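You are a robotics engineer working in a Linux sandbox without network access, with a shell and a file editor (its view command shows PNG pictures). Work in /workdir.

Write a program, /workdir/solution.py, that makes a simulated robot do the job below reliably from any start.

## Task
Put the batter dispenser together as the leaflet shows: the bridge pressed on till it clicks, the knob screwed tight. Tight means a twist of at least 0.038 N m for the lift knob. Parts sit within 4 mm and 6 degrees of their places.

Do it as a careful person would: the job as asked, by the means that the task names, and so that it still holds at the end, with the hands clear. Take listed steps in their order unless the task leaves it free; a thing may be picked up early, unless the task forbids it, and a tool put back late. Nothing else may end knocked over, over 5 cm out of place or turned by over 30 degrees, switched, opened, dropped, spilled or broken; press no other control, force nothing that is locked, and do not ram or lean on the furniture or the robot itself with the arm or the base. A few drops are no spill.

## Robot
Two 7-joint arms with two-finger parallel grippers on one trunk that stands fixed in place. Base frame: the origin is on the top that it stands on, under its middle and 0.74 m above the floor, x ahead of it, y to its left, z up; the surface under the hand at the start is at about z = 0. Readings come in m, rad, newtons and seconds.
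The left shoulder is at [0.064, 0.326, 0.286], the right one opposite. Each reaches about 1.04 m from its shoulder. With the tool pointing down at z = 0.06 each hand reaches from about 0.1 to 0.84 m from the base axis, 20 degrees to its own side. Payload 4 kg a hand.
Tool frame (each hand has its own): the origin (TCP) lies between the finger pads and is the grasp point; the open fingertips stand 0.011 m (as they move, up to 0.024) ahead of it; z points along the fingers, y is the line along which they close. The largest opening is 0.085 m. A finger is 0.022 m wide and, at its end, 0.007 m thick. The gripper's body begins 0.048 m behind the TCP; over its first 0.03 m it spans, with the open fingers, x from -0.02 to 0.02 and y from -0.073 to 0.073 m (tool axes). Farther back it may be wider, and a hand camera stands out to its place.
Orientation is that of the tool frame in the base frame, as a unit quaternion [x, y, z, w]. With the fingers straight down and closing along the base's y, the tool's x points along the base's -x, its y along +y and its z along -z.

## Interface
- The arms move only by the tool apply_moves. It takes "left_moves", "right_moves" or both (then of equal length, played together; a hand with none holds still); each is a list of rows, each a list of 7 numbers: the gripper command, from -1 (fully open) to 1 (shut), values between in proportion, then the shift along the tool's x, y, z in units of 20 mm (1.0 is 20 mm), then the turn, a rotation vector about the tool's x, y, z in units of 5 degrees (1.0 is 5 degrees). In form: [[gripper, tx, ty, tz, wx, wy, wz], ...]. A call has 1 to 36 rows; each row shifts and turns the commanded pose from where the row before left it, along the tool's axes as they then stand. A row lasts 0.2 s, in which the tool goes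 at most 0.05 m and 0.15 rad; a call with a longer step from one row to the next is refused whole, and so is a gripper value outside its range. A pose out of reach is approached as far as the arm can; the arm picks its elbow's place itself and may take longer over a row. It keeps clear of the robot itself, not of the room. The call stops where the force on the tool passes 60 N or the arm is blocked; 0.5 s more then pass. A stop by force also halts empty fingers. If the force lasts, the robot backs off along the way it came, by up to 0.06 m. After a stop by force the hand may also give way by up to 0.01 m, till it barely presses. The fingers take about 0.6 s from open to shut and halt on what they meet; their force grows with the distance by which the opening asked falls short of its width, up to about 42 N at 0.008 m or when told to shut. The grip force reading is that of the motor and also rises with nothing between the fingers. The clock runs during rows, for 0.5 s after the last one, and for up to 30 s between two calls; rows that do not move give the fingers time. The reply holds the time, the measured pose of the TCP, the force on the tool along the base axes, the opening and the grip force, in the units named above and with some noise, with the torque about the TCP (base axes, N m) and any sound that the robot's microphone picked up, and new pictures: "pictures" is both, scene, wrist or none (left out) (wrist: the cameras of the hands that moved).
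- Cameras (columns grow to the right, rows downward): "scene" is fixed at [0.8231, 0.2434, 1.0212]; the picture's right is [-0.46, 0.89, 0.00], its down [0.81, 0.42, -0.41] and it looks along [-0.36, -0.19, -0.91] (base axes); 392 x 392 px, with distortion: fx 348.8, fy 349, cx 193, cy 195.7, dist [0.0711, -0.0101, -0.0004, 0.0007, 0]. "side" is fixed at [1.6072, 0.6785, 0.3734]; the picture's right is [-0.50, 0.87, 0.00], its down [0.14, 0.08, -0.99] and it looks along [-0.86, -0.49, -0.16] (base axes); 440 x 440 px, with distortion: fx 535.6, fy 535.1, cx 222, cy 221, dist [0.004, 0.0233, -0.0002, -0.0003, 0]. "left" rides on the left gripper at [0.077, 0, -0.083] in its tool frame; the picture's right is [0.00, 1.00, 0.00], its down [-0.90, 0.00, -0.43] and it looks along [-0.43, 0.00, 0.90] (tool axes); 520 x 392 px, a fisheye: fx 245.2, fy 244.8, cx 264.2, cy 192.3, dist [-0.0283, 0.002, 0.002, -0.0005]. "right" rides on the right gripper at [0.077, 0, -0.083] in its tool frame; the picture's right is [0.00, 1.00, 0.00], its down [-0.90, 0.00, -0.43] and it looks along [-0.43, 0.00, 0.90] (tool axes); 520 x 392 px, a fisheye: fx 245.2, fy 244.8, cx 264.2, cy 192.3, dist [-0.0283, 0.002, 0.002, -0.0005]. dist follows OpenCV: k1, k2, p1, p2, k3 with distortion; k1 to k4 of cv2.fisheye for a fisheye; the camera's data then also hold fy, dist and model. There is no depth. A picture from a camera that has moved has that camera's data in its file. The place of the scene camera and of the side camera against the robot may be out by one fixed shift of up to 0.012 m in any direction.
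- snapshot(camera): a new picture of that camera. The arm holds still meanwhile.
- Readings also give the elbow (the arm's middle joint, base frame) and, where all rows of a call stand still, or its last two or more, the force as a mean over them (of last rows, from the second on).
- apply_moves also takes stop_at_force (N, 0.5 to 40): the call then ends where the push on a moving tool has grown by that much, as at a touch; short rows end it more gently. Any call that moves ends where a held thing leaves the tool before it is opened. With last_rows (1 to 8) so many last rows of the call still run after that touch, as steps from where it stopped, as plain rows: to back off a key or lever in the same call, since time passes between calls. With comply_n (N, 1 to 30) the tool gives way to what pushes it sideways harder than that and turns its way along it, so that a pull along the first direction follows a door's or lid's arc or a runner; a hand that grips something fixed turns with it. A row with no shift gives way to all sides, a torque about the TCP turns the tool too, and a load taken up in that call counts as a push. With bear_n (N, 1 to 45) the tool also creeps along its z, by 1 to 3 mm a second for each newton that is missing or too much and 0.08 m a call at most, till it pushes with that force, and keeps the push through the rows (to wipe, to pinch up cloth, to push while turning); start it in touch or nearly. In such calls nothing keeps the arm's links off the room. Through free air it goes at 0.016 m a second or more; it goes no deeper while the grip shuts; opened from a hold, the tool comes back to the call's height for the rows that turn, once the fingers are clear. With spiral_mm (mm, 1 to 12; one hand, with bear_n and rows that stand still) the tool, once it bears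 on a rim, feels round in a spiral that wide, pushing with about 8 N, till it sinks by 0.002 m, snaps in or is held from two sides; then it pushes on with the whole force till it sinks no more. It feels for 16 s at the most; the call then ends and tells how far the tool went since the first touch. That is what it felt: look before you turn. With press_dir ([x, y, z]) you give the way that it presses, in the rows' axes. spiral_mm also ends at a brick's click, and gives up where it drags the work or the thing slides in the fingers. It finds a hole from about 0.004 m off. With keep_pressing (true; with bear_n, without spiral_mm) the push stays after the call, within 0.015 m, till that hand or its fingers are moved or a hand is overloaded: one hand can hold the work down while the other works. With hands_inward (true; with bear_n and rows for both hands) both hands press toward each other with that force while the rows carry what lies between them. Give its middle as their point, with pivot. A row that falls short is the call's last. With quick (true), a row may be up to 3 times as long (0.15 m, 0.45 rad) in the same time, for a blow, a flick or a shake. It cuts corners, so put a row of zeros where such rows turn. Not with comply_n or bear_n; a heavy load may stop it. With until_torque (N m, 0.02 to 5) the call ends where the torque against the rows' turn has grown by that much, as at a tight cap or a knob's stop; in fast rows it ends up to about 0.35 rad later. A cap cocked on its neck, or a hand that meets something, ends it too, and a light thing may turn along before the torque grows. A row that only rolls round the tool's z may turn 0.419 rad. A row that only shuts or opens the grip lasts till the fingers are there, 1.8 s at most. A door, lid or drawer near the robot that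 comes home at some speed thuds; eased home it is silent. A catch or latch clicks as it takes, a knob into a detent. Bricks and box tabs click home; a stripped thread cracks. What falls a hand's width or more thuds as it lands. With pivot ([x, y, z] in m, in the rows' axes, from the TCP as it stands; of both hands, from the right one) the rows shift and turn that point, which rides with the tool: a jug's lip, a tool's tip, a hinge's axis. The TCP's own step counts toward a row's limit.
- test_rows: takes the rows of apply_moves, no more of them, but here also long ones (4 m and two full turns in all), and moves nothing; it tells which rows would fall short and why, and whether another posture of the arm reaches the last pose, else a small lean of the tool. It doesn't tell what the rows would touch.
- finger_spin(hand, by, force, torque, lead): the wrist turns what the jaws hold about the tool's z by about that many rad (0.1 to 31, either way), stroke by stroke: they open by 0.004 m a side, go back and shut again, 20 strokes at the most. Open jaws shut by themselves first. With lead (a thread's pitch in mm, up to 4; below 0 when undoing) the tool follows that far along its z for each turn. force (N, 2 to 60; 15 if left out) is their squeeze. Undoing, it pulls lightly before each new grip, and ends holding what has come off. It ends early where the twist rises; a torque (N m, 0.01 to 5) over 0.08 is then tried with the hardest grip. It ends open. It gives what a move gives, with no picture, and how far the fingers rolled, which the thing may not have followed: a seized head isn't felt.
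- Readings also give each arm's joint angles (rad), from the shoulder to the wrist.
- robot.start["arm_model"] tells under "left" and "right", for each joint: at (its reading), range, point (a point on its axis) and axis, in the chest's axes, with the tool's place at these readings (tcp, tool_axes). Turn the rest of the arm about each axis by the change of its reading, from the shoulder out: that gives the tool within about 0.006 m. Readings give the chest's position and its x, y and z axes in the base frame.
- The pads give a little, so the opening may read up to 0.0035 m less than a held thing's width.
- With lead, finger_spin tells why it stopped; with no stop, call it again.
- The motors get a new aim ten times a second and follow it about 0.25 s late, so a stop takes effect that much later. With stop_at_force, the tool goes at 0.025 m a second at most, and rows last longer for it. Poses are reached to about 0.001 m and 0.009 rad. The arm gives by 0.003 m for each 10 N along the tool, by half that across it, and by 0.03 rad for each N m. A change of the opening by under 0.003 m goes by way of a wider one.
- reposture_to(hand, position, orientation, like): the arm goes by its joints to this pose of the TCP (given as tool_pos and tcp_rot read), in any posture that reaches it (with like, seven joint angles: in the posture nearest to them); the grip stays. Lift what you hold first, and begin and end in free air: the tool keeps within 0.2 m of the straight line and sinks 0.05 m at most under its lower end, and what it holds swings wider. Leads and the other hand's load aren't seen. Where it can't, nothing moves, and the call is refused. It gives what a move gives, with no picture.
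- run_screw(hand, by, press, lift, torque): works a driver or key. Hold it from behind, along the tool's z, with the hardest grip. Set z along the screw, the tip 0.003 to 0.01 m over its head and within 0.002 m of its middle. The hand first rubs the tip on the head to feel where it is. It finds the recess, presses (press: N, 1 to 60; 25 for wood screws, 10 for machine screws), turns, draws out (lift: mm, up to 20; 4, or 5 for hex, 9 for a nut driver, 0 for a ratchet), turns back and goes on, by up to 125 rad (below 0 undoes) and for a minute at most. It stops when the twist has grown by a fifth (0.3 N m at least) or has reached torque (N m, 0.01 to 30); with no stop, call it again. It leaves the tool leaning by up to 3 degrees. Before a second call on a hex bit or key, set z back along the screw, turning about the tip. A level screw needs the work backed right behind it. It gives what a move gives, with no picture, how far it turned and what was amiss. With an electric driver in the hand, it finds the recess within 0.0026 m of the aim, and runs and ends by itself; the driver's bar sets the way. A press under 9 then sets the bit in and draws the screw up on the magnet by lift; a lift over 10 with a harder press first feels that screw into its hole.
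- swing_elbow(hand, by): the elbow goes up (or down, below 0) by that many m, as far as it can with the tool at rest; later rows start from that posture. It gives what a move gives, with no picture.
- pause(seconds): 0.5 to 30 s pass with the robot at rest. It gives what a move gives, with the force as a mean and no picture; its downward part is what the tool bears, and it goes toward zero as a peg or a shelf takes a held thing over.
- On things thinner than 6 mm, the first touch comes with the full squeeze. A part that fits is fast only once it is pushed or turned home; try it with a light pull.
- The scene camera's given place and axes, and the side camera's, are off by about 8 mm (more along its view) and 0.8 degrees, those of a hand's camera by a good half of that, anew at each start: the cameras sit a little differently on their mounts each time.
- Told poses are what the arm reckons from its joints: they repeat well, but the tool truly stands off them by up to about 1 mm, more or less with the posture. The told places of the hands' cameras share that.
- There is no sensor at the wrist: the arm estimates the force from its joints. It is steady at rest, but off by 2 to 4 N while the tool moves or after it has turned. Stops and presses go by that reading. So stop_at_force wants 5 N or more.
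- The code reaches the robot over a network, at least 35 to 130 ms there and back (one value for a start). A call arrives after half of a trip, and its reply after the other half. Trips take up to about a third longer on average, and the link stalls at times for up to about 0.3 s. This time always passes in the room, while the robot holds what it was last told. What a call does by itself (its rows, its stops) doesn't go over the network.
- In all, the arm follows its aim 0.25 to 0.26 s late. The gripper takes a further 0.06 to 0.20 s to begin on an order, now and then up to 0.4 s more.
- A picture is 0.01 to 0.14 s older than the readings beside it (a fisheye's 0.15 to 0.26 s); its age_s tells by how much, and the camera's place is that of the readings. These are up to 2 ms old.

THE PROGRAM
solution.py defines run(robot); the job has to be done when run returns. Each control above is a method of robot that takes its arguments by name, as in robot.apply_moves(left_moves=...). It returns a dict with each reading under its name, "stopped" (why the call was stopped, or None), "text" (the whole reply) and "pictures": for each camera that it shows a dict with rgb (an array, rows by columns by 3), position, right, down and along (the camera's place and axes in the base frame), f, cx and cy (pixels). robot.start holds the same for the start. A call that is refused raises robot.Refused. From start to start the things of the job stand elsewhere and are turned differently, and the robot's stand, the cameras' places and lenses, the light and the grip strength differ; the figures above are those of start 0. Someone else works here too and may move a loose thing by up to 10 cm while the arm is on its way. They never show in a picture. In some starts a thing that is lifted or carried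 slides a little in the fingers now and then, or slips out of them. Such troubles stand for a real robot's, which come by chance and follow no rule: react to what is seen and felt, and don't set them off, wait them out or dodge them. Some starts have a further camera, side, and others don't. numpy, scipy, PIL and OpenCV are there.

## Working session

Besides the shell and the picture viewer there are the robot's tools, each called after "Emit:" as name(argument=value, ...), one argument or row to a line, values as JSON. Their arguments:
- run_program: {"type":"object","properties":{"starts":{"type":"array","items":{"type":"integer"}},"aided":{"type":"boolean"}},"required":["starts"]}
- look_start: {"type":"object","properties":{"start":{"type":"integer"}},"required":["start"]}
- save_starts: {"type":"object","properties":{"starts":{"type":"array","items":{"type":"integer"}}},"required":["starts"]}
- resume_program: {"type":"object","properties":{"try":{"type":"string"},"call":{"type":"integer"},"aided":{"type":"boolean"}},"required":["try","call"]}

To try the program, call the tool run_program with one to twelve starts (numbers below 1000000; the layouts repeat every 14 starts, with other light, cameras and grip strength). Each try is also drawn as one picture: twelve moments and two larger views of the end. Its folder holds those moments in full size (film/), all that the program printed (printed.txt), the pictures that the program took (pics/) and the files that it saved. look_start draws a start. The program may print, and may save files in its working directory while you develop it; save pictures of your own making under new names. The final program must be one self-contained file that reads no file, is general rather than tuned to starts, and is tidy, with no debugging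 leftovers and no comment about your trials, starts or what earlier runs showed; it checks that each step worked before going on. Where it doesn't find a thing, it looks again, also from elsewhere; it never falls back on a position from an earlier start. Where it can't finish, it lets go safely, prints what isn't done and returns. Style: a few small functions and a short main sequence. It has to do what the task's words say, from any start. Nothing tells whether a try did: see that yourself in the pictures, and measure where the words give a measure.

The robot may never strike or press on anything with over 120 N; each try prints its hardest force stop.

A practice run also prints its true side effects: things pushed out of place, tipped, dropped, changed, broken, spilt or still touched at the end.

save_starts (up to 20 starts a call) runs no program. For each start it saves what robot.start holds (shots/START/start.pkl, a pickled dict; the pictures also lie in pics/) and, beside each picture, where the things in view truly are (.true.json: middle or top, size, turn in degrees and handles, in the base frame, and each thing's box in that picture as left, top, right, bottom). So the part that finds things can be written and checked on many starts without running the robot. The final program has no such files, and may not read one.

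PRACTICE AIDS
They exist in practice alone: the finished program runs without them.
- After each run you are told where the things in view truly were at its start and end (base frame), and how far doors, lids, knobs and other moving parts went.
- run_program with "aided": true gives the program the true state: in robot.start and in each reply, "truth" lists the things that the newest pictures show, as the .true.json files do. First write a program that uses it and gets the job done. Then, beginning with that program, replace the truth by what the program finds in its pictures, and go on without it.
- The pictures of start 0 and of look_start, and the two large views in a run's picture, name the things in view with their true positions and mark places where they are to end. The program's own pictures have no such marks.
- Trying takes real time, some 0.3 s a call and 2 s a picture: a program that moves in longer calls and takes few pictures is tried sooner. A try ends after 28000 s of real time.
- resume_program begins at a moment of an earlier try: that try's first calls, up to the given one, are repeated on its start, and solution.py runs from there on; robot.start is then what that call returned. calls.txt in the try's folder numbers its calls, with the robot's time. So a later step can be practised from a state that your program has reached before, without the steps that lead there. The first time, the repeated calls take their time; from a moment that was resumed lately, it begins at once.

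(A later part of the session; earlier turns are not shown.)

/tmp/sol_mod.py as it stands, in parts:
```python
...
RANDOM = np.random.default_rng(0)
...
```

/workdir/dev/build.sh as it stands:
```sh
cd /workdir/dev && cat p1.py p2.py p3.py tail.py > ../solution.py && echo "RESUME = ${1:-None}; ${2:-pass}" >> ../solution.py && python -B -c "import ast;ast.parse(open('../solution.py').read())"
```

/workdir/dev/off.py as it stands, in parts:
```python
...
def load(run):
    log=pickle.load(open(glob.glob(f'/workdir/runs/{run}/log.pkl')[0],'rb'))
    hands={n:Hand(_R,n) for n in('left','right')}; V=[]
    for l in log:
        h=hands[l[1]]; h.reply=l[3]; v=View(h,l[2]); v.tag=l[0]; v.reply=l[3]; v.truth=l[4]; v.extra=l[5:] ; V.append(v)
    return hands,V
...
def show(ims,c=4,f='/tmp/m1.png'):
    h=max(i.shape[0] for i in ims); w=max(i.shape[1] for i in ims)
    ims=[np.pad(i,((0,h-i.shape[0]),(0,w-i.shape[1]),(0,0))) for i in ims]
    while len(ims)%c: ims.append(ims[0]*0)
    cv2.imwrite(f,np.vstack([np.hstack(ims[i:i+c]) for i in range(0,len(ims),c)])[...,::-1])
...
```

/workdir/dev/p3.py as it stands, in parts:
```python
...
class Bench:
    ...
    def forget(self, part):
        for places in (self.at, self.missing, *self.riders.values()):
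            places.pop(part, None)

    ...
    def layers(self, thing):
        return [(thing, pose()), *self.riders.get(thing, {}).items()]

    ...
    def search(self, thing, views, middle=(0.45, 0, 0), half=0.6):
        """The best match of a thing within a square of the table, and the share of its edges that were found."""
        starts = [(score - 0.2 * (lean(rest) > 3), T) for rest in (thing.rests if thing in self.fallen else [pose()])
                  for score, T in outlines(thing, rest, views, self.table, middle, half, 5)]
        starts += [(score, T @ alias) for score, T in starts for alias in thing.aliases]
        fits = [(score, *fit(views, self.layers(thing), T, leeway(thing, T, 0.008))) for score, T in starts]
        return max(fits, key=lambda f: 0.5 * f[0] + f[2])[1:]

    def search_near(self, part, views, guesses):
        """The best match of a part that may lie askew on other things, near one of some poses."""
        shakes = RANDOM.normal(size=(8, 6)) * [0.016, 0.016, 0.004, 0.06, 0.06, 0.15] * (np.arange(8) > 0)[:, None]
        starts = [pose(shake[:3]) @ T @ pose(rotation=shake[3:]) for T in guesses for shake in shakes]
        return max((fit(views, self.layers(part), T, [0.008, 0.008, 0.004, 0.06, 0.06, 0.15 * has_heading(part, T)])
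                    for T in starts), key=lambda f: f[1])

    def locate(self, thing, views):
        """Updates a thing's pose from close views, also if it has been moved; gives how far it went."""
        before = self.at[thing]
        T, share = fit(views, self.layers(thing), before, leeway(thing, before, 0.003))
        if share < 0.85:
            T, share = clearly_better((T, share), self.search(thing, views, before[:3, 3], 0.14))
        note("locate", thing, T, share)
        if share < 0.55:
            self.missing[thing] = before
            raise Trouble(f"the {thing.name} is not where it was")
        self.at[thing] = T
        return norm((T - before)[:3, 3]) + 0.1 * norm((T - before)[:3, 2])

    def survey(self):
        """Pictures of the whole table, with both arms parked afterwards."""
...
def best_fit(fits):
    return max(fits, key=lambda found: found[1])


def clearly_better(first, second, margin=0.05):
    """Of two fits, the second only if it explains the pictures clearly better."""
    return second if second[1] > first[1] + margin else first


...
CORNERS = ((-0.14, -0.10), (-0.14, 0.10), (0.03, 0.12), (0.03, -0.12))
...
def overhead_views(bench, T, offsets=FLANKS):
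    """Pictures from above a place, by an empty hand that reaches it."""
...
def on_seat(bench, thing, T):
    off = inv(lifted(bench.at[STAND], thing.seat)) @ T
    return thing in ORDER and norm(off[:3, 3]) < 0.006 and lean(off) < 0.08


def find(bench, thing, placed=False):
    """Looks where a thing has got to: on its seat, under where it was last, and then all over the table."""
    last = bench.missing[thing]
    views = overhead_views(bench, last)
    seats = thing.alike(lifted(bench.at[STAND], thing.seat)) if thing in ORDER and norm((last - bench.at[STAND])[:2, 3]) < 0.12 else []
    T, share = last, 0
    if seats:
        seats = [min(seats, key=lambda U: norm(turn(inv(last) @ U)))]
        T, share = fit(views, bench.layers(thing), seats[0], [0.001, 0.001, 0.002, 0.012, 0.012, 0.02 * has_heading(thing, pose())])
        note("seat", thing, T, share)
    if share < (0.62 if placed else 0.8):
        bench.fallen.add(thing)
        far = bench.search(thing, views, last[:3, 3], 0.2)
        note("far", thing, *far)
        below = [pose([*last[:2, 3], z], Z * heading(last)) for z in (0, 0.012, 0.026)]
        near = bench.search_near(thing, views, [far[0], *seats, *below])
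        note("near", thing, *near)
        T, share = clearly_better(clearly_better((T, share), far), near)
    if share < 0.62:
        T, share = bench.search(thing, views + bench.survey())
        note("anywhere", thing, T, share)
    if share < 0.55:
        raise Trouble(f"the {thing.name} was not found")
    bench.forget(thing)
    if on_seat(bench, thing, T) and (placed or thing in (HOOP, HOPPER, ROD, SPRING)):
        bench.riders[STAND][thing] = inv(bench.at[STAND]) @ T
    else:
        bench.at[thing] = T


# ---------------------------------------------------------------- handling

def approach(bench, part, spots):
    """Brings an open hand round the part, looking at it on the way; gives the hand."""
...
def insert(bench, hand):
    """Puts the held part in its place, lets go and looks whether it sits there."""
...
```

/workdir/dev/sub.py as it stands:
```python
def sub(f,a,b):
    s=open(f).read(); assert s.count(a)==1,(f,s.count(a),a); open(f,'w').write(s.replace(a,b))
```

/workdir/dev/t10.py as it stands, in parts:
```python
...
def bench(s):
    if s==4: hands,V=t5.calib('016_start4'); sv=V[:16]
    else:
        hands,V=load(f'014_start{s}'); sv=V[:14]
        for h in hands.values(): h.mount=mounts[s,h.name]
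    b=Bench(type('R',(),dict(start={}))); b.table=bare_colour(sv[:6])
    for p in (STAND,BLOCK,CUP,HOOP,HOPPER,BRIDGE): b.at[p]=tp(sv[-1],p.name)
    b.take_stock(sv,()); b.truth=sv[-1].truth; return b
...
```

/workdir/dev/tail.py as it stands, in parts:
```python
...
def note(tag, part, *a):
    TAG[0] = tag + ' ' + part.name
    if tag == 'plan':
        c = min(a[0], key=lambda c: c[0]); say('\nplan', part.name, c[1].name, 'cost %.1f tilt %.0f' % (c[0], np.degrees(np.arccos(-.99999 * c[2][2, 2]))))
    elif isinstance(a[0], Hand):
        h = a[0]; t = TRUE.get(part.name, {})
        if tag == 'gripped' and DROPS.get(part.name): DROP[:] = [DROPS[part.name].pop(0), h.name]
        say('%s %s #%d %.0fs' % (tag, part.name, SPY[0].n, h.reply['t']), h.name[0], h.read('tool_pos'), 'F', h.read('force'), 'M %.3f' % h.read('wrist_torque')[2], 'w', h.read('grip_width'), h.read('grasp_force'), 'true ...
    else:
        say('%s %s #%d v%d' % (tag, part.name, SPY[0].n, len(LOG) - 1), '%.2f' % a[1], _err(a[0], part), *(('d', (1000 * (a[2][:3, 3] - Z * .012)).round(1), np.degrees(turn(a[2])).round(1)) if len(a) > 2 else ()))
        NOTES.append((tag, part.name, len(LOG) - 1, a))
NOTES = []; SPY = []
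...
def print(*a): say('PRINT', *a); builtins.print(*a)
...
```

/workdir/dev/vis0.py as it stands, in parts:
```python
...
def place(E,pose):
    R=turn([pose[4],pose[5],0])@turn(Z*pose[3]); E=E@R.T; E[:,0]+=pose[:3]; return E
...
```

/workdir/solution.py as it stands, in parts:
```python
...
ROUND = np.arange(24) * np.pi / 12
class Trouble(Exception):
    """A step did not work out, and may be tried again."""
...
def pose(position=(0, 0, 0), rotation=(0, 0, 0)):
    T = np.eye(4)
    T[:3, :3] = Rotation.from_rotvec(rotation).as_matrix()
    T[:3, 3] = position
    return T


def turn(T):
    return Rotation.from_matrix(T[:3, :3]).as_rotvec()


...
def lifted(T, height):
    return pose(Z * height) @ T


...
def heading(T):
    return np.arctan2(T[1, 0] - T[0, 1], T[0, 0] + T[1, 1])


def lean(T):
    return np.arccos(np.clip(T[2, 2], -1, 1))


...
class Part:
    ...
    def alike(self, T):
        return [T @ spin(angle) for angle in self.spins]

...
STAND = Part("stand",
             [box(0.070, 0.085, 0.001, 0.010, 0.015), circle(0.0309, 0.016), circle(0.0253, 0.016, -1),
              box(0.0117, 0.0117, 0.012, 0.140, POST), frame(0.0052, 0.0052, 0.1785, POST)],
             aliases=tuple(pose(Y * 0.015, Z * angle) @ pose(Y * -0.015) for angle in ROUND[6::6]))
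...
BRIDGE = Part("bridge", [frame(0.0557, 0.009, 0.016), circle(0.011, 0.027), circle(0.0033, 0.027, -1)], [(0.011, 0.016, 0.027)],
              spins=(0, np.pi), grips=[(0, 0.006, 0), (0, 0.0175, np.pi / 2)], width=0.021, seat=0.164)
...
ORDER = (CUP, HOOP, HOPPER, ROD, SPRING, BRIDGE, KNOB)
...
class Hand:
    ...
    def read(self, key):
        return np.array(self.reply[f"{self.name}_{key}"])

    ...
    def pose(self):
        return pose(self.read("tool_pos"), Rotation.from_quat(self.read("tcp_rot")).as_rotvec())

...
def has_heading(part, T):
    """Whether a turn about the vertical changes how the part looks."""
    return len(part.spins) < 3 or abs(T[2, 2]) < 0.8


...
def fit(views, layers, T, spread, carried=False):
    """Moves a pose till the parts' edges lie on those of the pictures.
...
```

```bash
cd /workdir/dev; cat > /tmp/e4.py <<'E'
import sys; sys.path.insert(0,'/workdir/dev')
from sub import sub
def cut(f,a,b,new):
    s=open(f).read(); i=s.index(a); j=s.index(b,i); open(f,'w').write(s[:i]+new+s[j:])
cut('p3.py','    def search_near','    def locate','''    def search_near(self, part, views, guesses, scatter):
        """The best match of a part that may lie askew on other things, near one of some poses."""
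        shakes = RANDOM.normal(size=(10, 6)) * [scatter, scatter, 0.004, 0.1, 0.1, 0.15] * (np.arange(10) > 0)[:, None]
        starts = [pose(shake[:3]) @ T @ pose(rotation=shake[3:]) for T in guesses for shake in shakes]
        return best_fit(fit(views, self.layers(part), T, [0.008, 0.008, 0.004, 0.08, 0.08, 0.15 * has_heading(part, T)])
                        for T in starts)

    def search_fallen(self, part, views, last, seats):
        """The best match of a part that has been dropped or moved: on the table, or on the things under its last place."""
        self.fallen.add(part)
        far = self.search(part, views, last[:3, 3], 0.25)
        note("far", part, *far)
        below = [pose([*last[:2, 3], 0.012], Z * yaw) @ rest for rest in part.rests[:2]
                 for yaw in heading(last) + (ROUND[::4] if lean(rest) else np.zeros(1))]
        near = best_fit([self.search_near(part, views, [far[0], *seats], 0.008), self.search_near(part, views, below, 0.02)])
        near = self.search_near(part, views, [near[0]], 0.004)
        note("near", part, *near)
        return clearly_better(far, near, 0.03)

''')
cut('p3.py','def find(','''

# ---------------------------------------------------------------- handling''','''def find(bench, thing, placed=False):
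    """Looks where a thing has got to: on its seat, round where it was last, and then all over the table."""
    last = bench.missing[thing]
    seats = thing.alike(lifted(bench.at[STAND], thing.seat)) if thing in ORDER and norm((last - bench.at[STAND])[:2, 3]) < 0.12 else []
    seats = sorted(seats, key=lambda U: norm(turn(inv(last) @ U)))[:1]
    T, share = last, 0
    if placed:
        T, share = fit(overhead_views(bench, last), bench.layers(thing), seats[0],
                       [0.001, 0.001, 0.002, 0.012, 0.012, 0.02 * has_heading(thing, pose())])
        note("seat", thing, T, share)
    if share < 0.62:
        views = overhead_views(bench, last, CORNERS)
        T, share = clearly_better((T, share), bench.search_fallen(thing, views, last, seats))
    if share < 0.6:
        far = bench.search(thing, views + bench.survey())[0]
        T, share = clearly_better((T, share), bench.search_fallen(thing, overhead_views(bench, far, CORNERS), far, []))
    if share < 0.55 - 0.01 * bench.setbacks:
        raise Trouble(f"the {thing.name} was not found")
    bench.forget(thing)
    if on_seat(bench, thing, T) and (placed or thing is not BRIDGE):
        bench.riders[STAND][thing] = inv(bench.at[STAND]) @ T
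    else:
        bench.at[thing] = T
''')
sub('tail.py',"        NOTES.append((tag, part.name, len(LOG) - 1, a))","        NOTES.append((tag, part.name, len(LOG) - 1, a))")
sub('p3.py','''        self.fallen.add(part)
''','''        self.fallen.add(part)
        note("last", part, last, 0)
''')
E
python /tmp/e4.py; sh build.sh None "DROPS={'cup':[6],'hopper':[4]}"; python - <<'E'
import ast,builtins
src=open('/workdir/solution.py').read(); t=ast.parse(src)
defined=set(dir(builtins))
for n in ast.walk(t):
    if isinstance(n,(ast.FunctionDef,ast.ClassDef)): defined.add(n.name)
    if isinstance(n,ast.arg): defined.add(n.arg)
    if isinstance(n,ast.Name) and isinstance(n.ctx,ast.Store): defined.add(n.id)
    if isinstance(n,ast.alias): defined.add((n.asname or n.name).split('.')[0])
    if isinstance(n,ast.ExceptHandler) and n.name: defined.add(n.name)
print({n.id for n in ast.walk(t) if isinstance(n,ast.Name)}-defined)
E
```

```text
set()
```

Emit:
run_program(
  starts=[28,40],
  aided=true,
)

```text
start 28: the program ran to its end; ended at 1276 s after 512 calls; force stops 0; side effects: none; picture: runs/028_start28/film.png
truly, at the start (base frame, m): dispenser stand middle [0.475, 0.078, 0.089], turned -98.0 degrees; drip cup middle [0.422, -0.071, 0.015], turned -139.0 degrees; hoop bracket middle [0.682, 0.134, 0.017], turned -9.0 degrees; batter hopper middle [0.869, -0.015, 0.069], turned -171.0 degrees; valve rod middle [0.223, -0.084, 0.096], turned -175.0 degrees; valve spring middle [0.181, -0.088, 0.045], turned -175.0 degrees; guide bridge middle [0.292, 0.152, 0.014], turned -169.0 degrees; lift knob middle [0.139, -0.091, 0.04], turned -175.0 degrees; leaflet middle [0.609, -0.313, 0.133], turned -179.0 degrees; parts block middle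 [0.181, -0.088, 0.023], turned -175.0 degrees
truly, at the end (base frame, m): dispenser stand middle [0.475, 0.078, 0.089], turned -98.0 degrees; drip cup middle [0.461, 0.081, 0.027], turned -138.0 degrees; hoop bracket middle [0.478, 0.078, 0.156], turned -98.0 degrees; batter hopper middle [0.462, 0.078, 0.113], turned 105.0 degrees; valve rod middle [0.461, 0.078, 0.145], turned -179.0 degrees; valve spring middle [0.46, 0.079, 0.153], turned -118.0 degrees; guide bridge middle [0.461, 0.078, 0.177], turned -96.0 degrees; lift knob middle [0.46, 0.079, 0.239], turned -180.0 degrees
Trying again: the cup slipped out.
Trying again: the hopper slipped out.
Trying again: the spring does not go in.

start 40: the program ran to its end; ended at 894 s after 422 calls; force stops 0; side effects: none; picture: runs/028_start40/film.png
truly, at the start (base frame, m): dispenser stand middle [0.22, 0.225, 0.089], turned -93.0 degrees; drip cup middle [0.495, -0.122, 0.015], turned -38.0 degrees; hoop bracket middle [0.69, 0.136, 0.017], turned -147.0 degrees; batter hopper middle [0.733, -0.126, 0.06], turned 7.0 degrees; valve rod middle [0.314, -0.055, 0.096], turned 152.0 degrees; valve spring middle [0.277, -0.035, 0.045], turned 152.0 degrees; guide bridge middle [0.445, 0.051, 0.014], turned -155.0 degrees; lift knob middle [0.24, -0.016, 0.04], turned 152.0 degrees; parts block middle [0.277, -0.035, 0.023], turned 152.0 degrees; leaflet middle [0.51, -0.305, 0.133], turned -179.0 degrees
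truly, at the end (base frame, m): dispenser stand middle [0.22, 0.225, 0.089], turned -93.0 degrees; drip cup middle [-0.082, 0.229, 0.025], turned -166.0 degrees; hoop bracket middle [0.69, 0.136, 0.017], turned -147.0 degrees; batter hopper middle [0.733, -0.126, 0.06], turned 7.0 degrees; valve rod middle [0.314, -0.055, 0.096], turned 152.0 degrees; valve spring middle [0.277, -0.035, 0.045], turned 152.0 degrees; guide bridge middle [0.445, 0.051, 0.014], turned -155.0 degrees; lift knob middle [0.24, -0.016, 0.04], turned 152.0 degrees
Trying again: the cup slipped out.
Trying again: the cup slipped out.
Trying again: the fingers missed the cup.
Trying again: the cup is not where it was.
Trying again: the cup is not where it was.
Trying again: the hand did not get to the cup.
Trying again: the cup is not where it was.
Trying again: the cup is not where it was.
Trying again: the hand did not get to the cup.
Trying again: the cup is not where it was.
Not done: too many tries failed. Not mounted: cup, hoop, hopper, rod, spring, bridge, knob.
```

```bash
cd /workdir/dev; ./dq 028_start28 200 | cut -c1-200; echo; ./dq 028_start40 190 | head -60
```

```text
== cup from call 56
plan cup right cost 1.5 tilt 0
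gripped cup #68 207s r [ 0.4219 -0.0723  0.032 ] F [ 2.6 -2.2 -1.2] M -0.190 w 0.0505 20.0 true [0.422, -0.072, 0.015] [0.0, 0.03] -139.0 0
   INJECTED DROP [0.4308, 0.0189, 0.2417]
PRINT Trying again: the cup slipped out.
last cup #95 v22 0.00 err(-0.2 -1.0 197.7) tilt 0.3/0
far cup #95 v22 0.51 err(-208.7 -96.9 -12.0) tilt 0.0/0
near cup #95 v22 0.87 err(0.3 -2.0 -2.1) tilt 1.6/0
plan cup left cost 2.4 tilt 15
plan cup right cost 2.1 tilt 0
gripped cup #109 284s r [0.432  0.02   0.0419] F [ 1.9  0.5 -0.5] M 0.150 w 0.0502 19.8 true [0.432, 0.019, 0.027] [0.012, 0.042] -9.0 0
in hand cup #119 v26 0.76 err(0.9 -1.2 1.7) tilt 0.6/2 d [-1.2 -0.2 -2.7] [ 0.  -0.6  0. ]
down cup #122 325s r [0.4609 0.0801 0.043 ] F [ 2.   1.5 -1.6] M 0.090 w 0.0502 19.8 true [0.461, 0.081, 0.028] [0.013, 0.044] -138.0 1 off [ 0.8 -0.   1.7]
seat cup #133 v28 0.73 err(0.1 -1.2 -2.3) tilt 0.4/0
== hoop from call 133
plan hoop left cost 1.0 tilt 0
plan hoop left cost 0.9 tilt 0
gripped hoop #159 391s l [0.7183 0.1131 0.0344] F [-1.8 -0.2  0.4] M -0.140 w 0.0281 19.8 true [0.708, 0.052, 0.017] [0.0, 0.034] -10.0 0
in hand hoop #169 v34 0.94 err(0.2 -1.3 0.2 0.2d) tilt 0.4/1 d [ 0.4 -0.   0.1] [-0.   0.2 -0.2]
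stuck hoop #172 415s l [0.5401 0.069  0.2104] F [-2.3  2.8 -0.1] M 0.140 w 0.0281 20.3 true [0.478, 0.077, 0.193] [0.176, 0.211] -98.0 0 off [ 0.6  0.1 35.3]
down hoop #175 423s l [0.5397 0.0694 0.1745] F [ 0.9 -1.4  3.2] M -0.020 w 0.0281 19.7 true [0.478, 0.078, 0.157] [0.14, 0.175] -98.0 0 off [ 0.2  0.5 -0.6]
seat hoop #186 v36 0.97 err(-0.5 -1.4 -0.9 1.0d) tilt 0.8/1
== hopper from call 186
plan hopper left cost 11.7 tilt 45
gripped hopper #200 461s l [ 0.8284 -0.0449  0.1343] F [ 0.6 -0.1  2.6] M -0.010 w 0.0057 18.5 true [0.866, -0.016, 0.069] [0.009, 0.13] -170.0 0
   INJECTED DROP [0.3558, 0.131, 0.4367]
PRINT Trying again: the hopper slipped out.
last hopper #222 v42 0.00 ERR[  74. -201.  335.] lean 0/63
far hopper #222 v42 0.81 ERR[-2. -0. -2.] lean 63/63
near hopper #222 v42 0.82 ERR[-2.  0. -2.] lean 63/63
plan hopper left cost 8.8 tilt 43
gripped hopper #236 530s l [0.3984 0.2954 0.071 ] F [-0.4  0.9  1.7] M -0.150 w 0.0057 18.8 true [0.33, 0.316, 0.035] [-0.057, 0.128] 105.0 62
in hand hopper #246 v46 0.80 err(-1.5 -0.4 1.8) tilt 1.5/3 d [-1.1  1.6  0.1] [0.  1.6 0. ]
down hopper #249 563s l [0.483  0.0338 0.1786] F [-1.   0.5  2. ] M -0.160 w 0.0057 18.9 true [0.461, 0.078, 0.115] [0.053, 0.177] 105.0 1 off [-0.3 -1.1 -1.2]
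seat hopper #260 v48 0.94 err(-1.5 -0.4 -0.1) tilt 0.8/1
== rod from call 260
plan rod left cost 0.0 tilt 0
gripped rod #272 601s l [ 0.2228 -0.0851  0.1616] F [-1.2  0.6  1.8] M 0.200 w 0.0061 18.5 true [0.223, -0.085, 0.096] [0.008, 0.184] -175.0 0
in hand rod #282 v52 0.90 err(0.1 -0.5 -0.2) tilt 0.4/0 d [ 0.  -0.1 -0.1] [-0.1  0.3  0. ]
down rod #285 631s l [0.4626 0.0777 0.2106] F [-1.1  1.1  1.5] M -0.130 w 0.0061 18.0 true [0.463, 0.079, 0.145] [0.057, 0.233] -98.0 0 off [ 0.5  0.2 -0.3]
seat rod #296 v54 0.80 err(-0.5 -1.2 0.4) tilt 0.8/1
== spring from call 296
plan spring left cost 0.0 tilt 0
gripped spring #310 672s l [ 0.1798 -0.0892  0.0719] F [-0.4  1.1  1.1] M 0.020 w 0.0129 19.5 true [0.181, -0.089, 0.045] [0.026, 0.063] -175.0 1
in hand spring #320 v58 0.80 err(0.1 0.1 -0.9) tilt 0.4/1 d [-1.5  0.1  1.1] [-0.  -0.4  0. ]
stuck spring #325 694s l [0.46   0.0759 0.2669] F [0.9 0.1 4.9] M 0.080 w 0.0129 19.8 true [0.46, 0.077, 0.239] [0.221, 0.258] -98.0 0 off [ 0.5 -0.7 11.7]
stuck spring #328 698s l [0.4603 0.0766 0.2668] F [-0.7  1.   3.4] M 0.090 w 0.0129 19.3 true [0.46, 0.078, 0.239] [0.221, 0.258] -97.0 1 off [ 0.8  0.  11.6]
stuck spring #331 701s l [0.4602 0.0747 0.2665] F [-1.7  1.1  0.1] M 0.100 w 0.0129 19.7 true [0.461, 0.076, 0.239] [0.221, 0.258] -97.0 1 off [ 0.9 -0.4 11.3]
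stuck spring #334 705s l [0.4594 0.078  0.2664] F [0.6 1.1 1.2] M -0.090 w 0.0129 20.0 true [0.46, 0.079, 0.239] [0.22, 0.258] -97.0 0 off [-0.2 -0.1 11.2]
stuck spring #337 709s l [0.4587 0.0766 0.2667] F [0.1 1.  1.5] M 0.000 w 0.0129 19.8 true [0.459, 0.078, 0.239] [0.221, 0.258] -97.0 0 off [ 0.7 -0.1 11.6]
stuck spring #340 713s l [0.4611 0.0758 0.2665] F [-0.5 -0.5 -1.2] M 0.050 w 0.0129 19.5 true [0.461, 0.077, 0.239] [0.221, 0.258] -97.0 1 off [ 0.1 -0.6 11.3]
stuck spring #343 716s l [0.4592 0.0736 0.2665] F [0.2 1.4 1.1] M 0.040 w 0.0129 19.3 true [0.46, 0.075, 0.239] [0.221, 0.258] -97.0 1 off [ 0.1  0.  11.3]
stuck spring #346 720s l [0.4604 0.0784 0.2665] F [ 0.4 -0.1  2.2] M -0.050 w 0.0129 19.6 true [0.461, 0.08, 0.239] [0.221, 0.258] -97.0 1 off [ 0.6 -1.1 11.3]
PRINT Trying again: the spring does not go in.
in hand spring #356 v60 0.92 err(-1.0 0.1 -1.2) tilt 0.2/1 d [-1.   0.5  0.1] [ 0.  -0.3 -0. ]
down spring #361 743s l [0.4625 0.0771 0.2517] F [-0.1  1.1 -1.3] M 0.030 w 0.0129 19.9 true [0.462, 0.078, 0.225] [0.206, 0.243] -37.0 1 off [ 1.   0.1 -3.5]
seat spring #374 v62 0.89 err(-0.4 -0.9 -0.4) tilt 0.6/1
== bridge from call 374
plan bridge right cost 1.0 tilt 0
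plan bridge right cost 0.0 tilt 0
gripped bridge #398 818s r [0.2804 0.1268 0.0305] F [-1.5  0.1 -1.9] M -0.170 w 0.0209 19.4 true [0.28, 0.127, 0.014] [0.0, 0.027] -179.0 0
in hand bridge #408 v67 0.91 err(0.0 -0.7 0.6 0.1d) tilt 0.1/0 d [ 1.4 -0.5  0.4] [-0.   0.2  0.1]
down bridge #413 854s r [0.4599 0.0804 0.2348] F [-2.1  1.3  2.9] M 0.050 w 0.0209 19.4 true [0.46, 0.08, 0.218] [0.204, 0.232] -97.0 0 off [ 0.1  0.7 -3.6]
down bridge #415 860s r [0.4608 0.08   0.2016] F [-0.1  3.1  2.8] M -0.050 w 0.0209 19.9 true [0.461, 0.079, 0.185] [0.169, 0.201] -97.0 2 off [0.2 0.3 7.2]
   #416 864s apply_moves down bridge the right tool went since the first touch: [-0.0012, -0.002, -0.0044] | heard: snap | stopped in row 8 (right hand): it sank and bears again, or is held from two s
pressed bridge #416 864s r [0.4596 0.0783 0.1939] F [2.4 2.4 2.6] M -0.130 w 0.0209 20.3 true [0.46, 0.078, 0.177] [0.164, 0.191] -98.0 1
seat bridge #427 v69 0.85 err(0.2 -0.9 -0.3 0.2d) tilt 0.4/1
== knob from call 427
plan knob left cost 1.0 tilt 0
gripped knob #443 914s l [ 0.14   -0.093   0.0598] F [-0.7  2.7  0.9] M -0.210 w 0.03 20.4 true [0.139, -0.093, 0.04] [0.026, 0.054] -176.0 1
in hand knob #453 v73 0.91 err(-0.3 -0.3 -0.0) tilt 0.5/1 d [ 0.6  0.1 -0.1] [-0.1  0.1  0. ]
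on tip knob #457 933s l [0.4584 0.0783 0.2645] F [-0.7  0.4  3.5] M 0.040 w 0.03 19.3 true [0.459, 0.078, 0.245] [0.231, 0.259] -98.0 0
   #458 950s apply_moves on tip knob the left tool went since the first touch: [-0.0008, -0.001, -0.0008]
pressed knob #458 950s l [0.4578 0.0774 0.2639] F [ 4.9 -0.3  5.2] M -0.050 w 0.03 19.6 true [0.458, 0.077, 0.245] [0.23, 0.259] -100.0 1
seat knob #468 v75 0.91 err(-0.5 -1.1 0.6) tilt 0.3/1
== screw from call 468
plan knob right cost 24.2 tilt 0
gripped rod #477 986s l [0.4479 0.0702 0.2071] F [ 3.   2.3 -0.8] M 0.040 w 0.0057 17.7 true [0.461, 0.078, 0.145] [0.057, 0.233] -96.0 1
   #484 1066s finger_spin refine knob fingers rolled: 14.661 | strokes: 6
spun knob #484 1066s r [0.4604 0.078  0.2643] F [ 0.2  1.7 -0.8] M -0.120 w 0.0441 0.1 true [0.46, 0.077, 0.243] [0.229, 0.257] 135.0 0
   #485 1137s finger_spin spun knob fingers rolled: 15.708 | strokes: 6
spun knob #485 1137s r [0.46   0.078  0.2627] F [-0.3  0.4 -1.5] M 0.040 w 0.0441 0.0 true [0.46, 0.077, 0.24] [0.226, 0.254] -45.0 1
   #486 1192s finger_spin spun knob fingers rolled: 6.964 | strokes: 5 | stopped: the twist at the wrist rose to the torque asked for
spun knob #486 1192s r [0.4591 0.077  0.2619] F [ 1.5 -2.   0. ] M -0.010 w 0.0441 0.1 true [0.46, 0.077, 0.239] [0.225, 0.253] -96.0 1
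   #488 1208s finger_spin spun knob fingers rolled: 0.506 | strokes: 2
spun knob #488 1208s r [0.4591 0.0773 0.2621] F [ 0.6 -1.6 -1.6] M -0.070 w 0.0441 0.0 true [0.46, 0.077, 0.239] [0.224, 0.253] -135.0 1
   #490 1223s finger_spin spun knob fingers rolled: 0.506 | strokes: 2
spun knob #490 1223s r [0.459  0.0775 0.2622] F [ 0.8 -1.4 -0.4] M -0.130 w 0.0441 0.0 true [0.459, 0.077, 0.239] [0.224, 0.253] -170.0 1
   #492 1237s finger_spin spun knob fingers rolled: 0.035 | strokes: 2 | stopped: the twist at the wrist rose to the torque asked for
spun knob #492 1237s r [0.4585 0.0776 0.2626] F [-0.2 -0.5  0.4] M -0.040 w 0.0441 0.1 true [0.46, 0.077, 0.239] [0.224, 0.253] -179.0 1
== square_up from call 503
skew 0.5288993145548125 {'name': 'guide bridge', 'centre': [0.461, 0.078, 0.177], 'size': [0.111, 0.021, 0.027], 'yaw': -96.0, 'tilt': 1, 'foot_top_z': [0.164, 0.191]} {'name': 'dispenser stand', 'cen
END #512 1276s cpu 50

== cup from call 56
plan cup right cost 1.5 tilt 0
   REFUSED reposture_to plan cup it found no way there; nothing moved {'position': array([ 0.49, -0.12,  0.32]), 'like': array([0.44, 0.41, 0.  , 1.29, 0.  , 1.44, 0.08])} [0.295, -0.073, -0
gripped cup #72 208s r [ 0.4947 -0.1232  0.0321] F [ 1.5 -0.1  0. ] M -0.040 w 0.0505 27.6 true [0.496, -0.123, 0.015] [0.0, 0.03] -38.0 0
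   INJECTED DROP [0.267, 0.201, 0.2411]
PRINT Trying again: the cup slipped out.
last cup #102 v22 0.00 ERR[ 13.  16. 197.] lean 0/180
far cup #102 v22 0.55 ERR[ -21. -204.   -2.] lean 90/180
near cup #102 v22 0.76 ERR[ 0. -1.  0.] lean 2/180
plan cup right cost 9.9 tilt 15
plan cup right cost 12.2 tilt 15
locate cup #110 v23 0.61 ERR[-1. -1.  0.] lean 2/180
locate cup #113 v24 0.67 ERR[-1. -1.  0.] lean 2/180
gripped cup #118 296s r [0.2524 0.1806 0.0462] F [-0.7  0.4  1.1] M -0.010 w 0.0505 27.6 true [0.253, 0.185, 0.027] [0.012, 0.042] 138.0 180
   #126 312s apply_moves gripped cup heard: thud | stopped in row 4 (right hand): the held thing left the tool; the commanded pose is now the measured one
PRINT Trying again: the cup slipped out.
last cup #145 v29 0.00 ERR[221.   2. 199.] lean 0/90
far cup #145 v29 0.63 ERR[ 7.  2. -0.] lean 90/90
near cup #145 v29 0.77 ERR[289.  -6.   4.] lean 14/90
plan cup right cost 6.1 tilt 15
plan cup right cost 4.4 tilt 15
locate cup #154 v30 0.57 ERR[289.  -7.   4.] lean 14/90
locate cup #157 v31 0.63 ERR[294.  -9.   4.] lean 14/90
gripped cup #162 377s r [0.2124 0.2187 0.0482] F [-1.   1.4 -2. ] M 0.050 w 0.0 20.9 true [-0.082, 0.229, 0.025] [-0.01, 0.061] -166.0 90
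PRINT Trying again: the fingers missed the cup.
last cup #182 v35 0.00 ERR[294.  -8.   4.] lean 14/90
far cup #182 v35 0.63 ERR[ 313. -246.   -0.] lean 90/90
near cup #182 v35 0.71 ERR[290.  -3.   3.] lean 13/90
plan cup right cost 16.0 tilt 30
plan cup right cost 22.0 tilt 45
locate cup #191 v36 0.57 ERR[247. -57.  -0.] lean 90/90
plan cup right cost 26.5 tilt 70
locate cup #199 v37 0.43 ERR[237. -26.  -0.] lean 90/90
PRINT Trying again: the cup is not where it was.
last cup #219 v41 0.00 ERR[247. -57.  -0.] lean 90/90
far cup #219 v41 0.57 ERR[ 405. -274.   -0.] lean 90/90
near cup #219 v41 0.75 ERR[287.  -5.  -8.] lean 21/90
plan cup right cost 21.3 tilt 15
plan cup right cost 20.3 tilt 15
locate cup #228 v42 0.62 ERR[287.  -3.  -8.] lean 21/90
locate cup #231 v43 0.63 ERR[292.  -7.  -8.] lean 21/90
plan cup right cost 16.4 tilt 15
locate cup #244 v45 0.68 ERR[292.  -6.  -8.] lean 21/90
plan cup right cost 13.6 tilt 15
locate cup #254 v46 0.58 ERR[288.  -5.  -8.] lean 21/90
locate cup #257 v47 0.62 ERR[288.  -3.  -8.] lean 21/90
plan cup right cost 31.6 tilt 0
locate cup #269 v48 0.63 ERR[284.  -4.  -8.] lean 21/90
locate cup #272 v49 0.38 ERR[284.  -4.  -8.] lean 21/90
PRINT Trying again: the cup is not where it was.
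last cup #291 v53 0.00 ERR[284.  -4.  -8.] lean 21/90
far cup #291 v53 0.59 ERR[ 313. -247.   -0.] lean 90/90
near cup #291 v53 0.67 ERR[ 309. -246.   -8.] lean 98/90
plan cup left cost 300.4 tilt 63
PRINT Trying again: the hand did not get to the cup.
last cup #307 v57 0.00 ERR[ 309. -246.   -8.] lean 98/90
far cup #307 v57 0.57 ERR[ 396. -463.   -0.] lean 90/90
near cup #307 v57 0.65 ERR[ 394. -464.   -8.] lean 87/90
plan cup left cost 53.0 tilt 52
locate cup #313 v58 0.45 ERR[ 384. -454.   -0.] lean 90/90
```

```bash
cd /workdir/dev; tail -1 ../runs/028_start40/dev.txt; ls -l --time-style=full-iso ../runs/028_start*/dev.txt ../runs/028_start*/film.png | cut -c30-; grep -c '^stuck spring' ../runs/0{16,17,18,25,27}*/dev.txt | tr '\n' ' '; grep -A1 REFUSED ../runs/028_start40/dev.txt | cut -c1-300 | head; cat > t30.py <<'E'
from off import *
log=pickle.load(open(f'/workdir/runs/028_start40/log.pkl','rb')); ims=[]
for i in (19,20,21,22,26,27,28,29):
    ims.append((255*(log[i][2]['rgb']/255)**.8).astype(np.uint8)[:330,60:460])
show(ims,4)
E
python t30.py
```

```text
END #421 894s cpu 79
580 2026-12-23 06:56:33.065901739 +0000 ../runs/028_start28/dev.txt
048 1970-01-01 00:00:00.000000000 +0000 ../runs/028_start28/film.png
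873 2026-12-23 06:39:41.980046266 +0000 ../runs/028_start40/dev.txt
386 1970-01-01 00:00:00.000000000 +0000 ../runs/028_start40/film.png
../runs/016_start4/dev.txt:0 ../runs/017_start2/dev.txt:0 ../runs/018_start14/dev.txt:0 ../runs/018_start15/dev.txt:5 ../runs/018_start23/dev.txt:0 ../runs/018_start27/dev.txt:0 ../runs/025_start23/dev.txt:0 ../runs/025_start27/dev.txt:6 ../runs/027_start28/dev.txt:4 ../runs/027_start31/dev.txt:3 ../runs/027_start33/dev.txt:0 ../runs/027_start34/dev.txt:0 ../runs/027_start36/dev.txt:3 ../runs/027_start40/dev.txt:0    REFUSED reposture_to plan cup it found no way there; nothing moved {'position': array([ 0.49, -0.12,  0.32]), 'like': array([0.44, 0.41, 0.  , 1.29, 0.  , 1.44, 0.08])} [0.295, -0.073, -0.003, 0.489, 0.278, 1.546, -0.117]
   #58 182s apply_moves plan cup right hand out of reach, approached as far as the arm can: row 8 (row 8: joint 6 at its end (1 is at the shoulder); short by 0.005 m and 0.0 rad)
```

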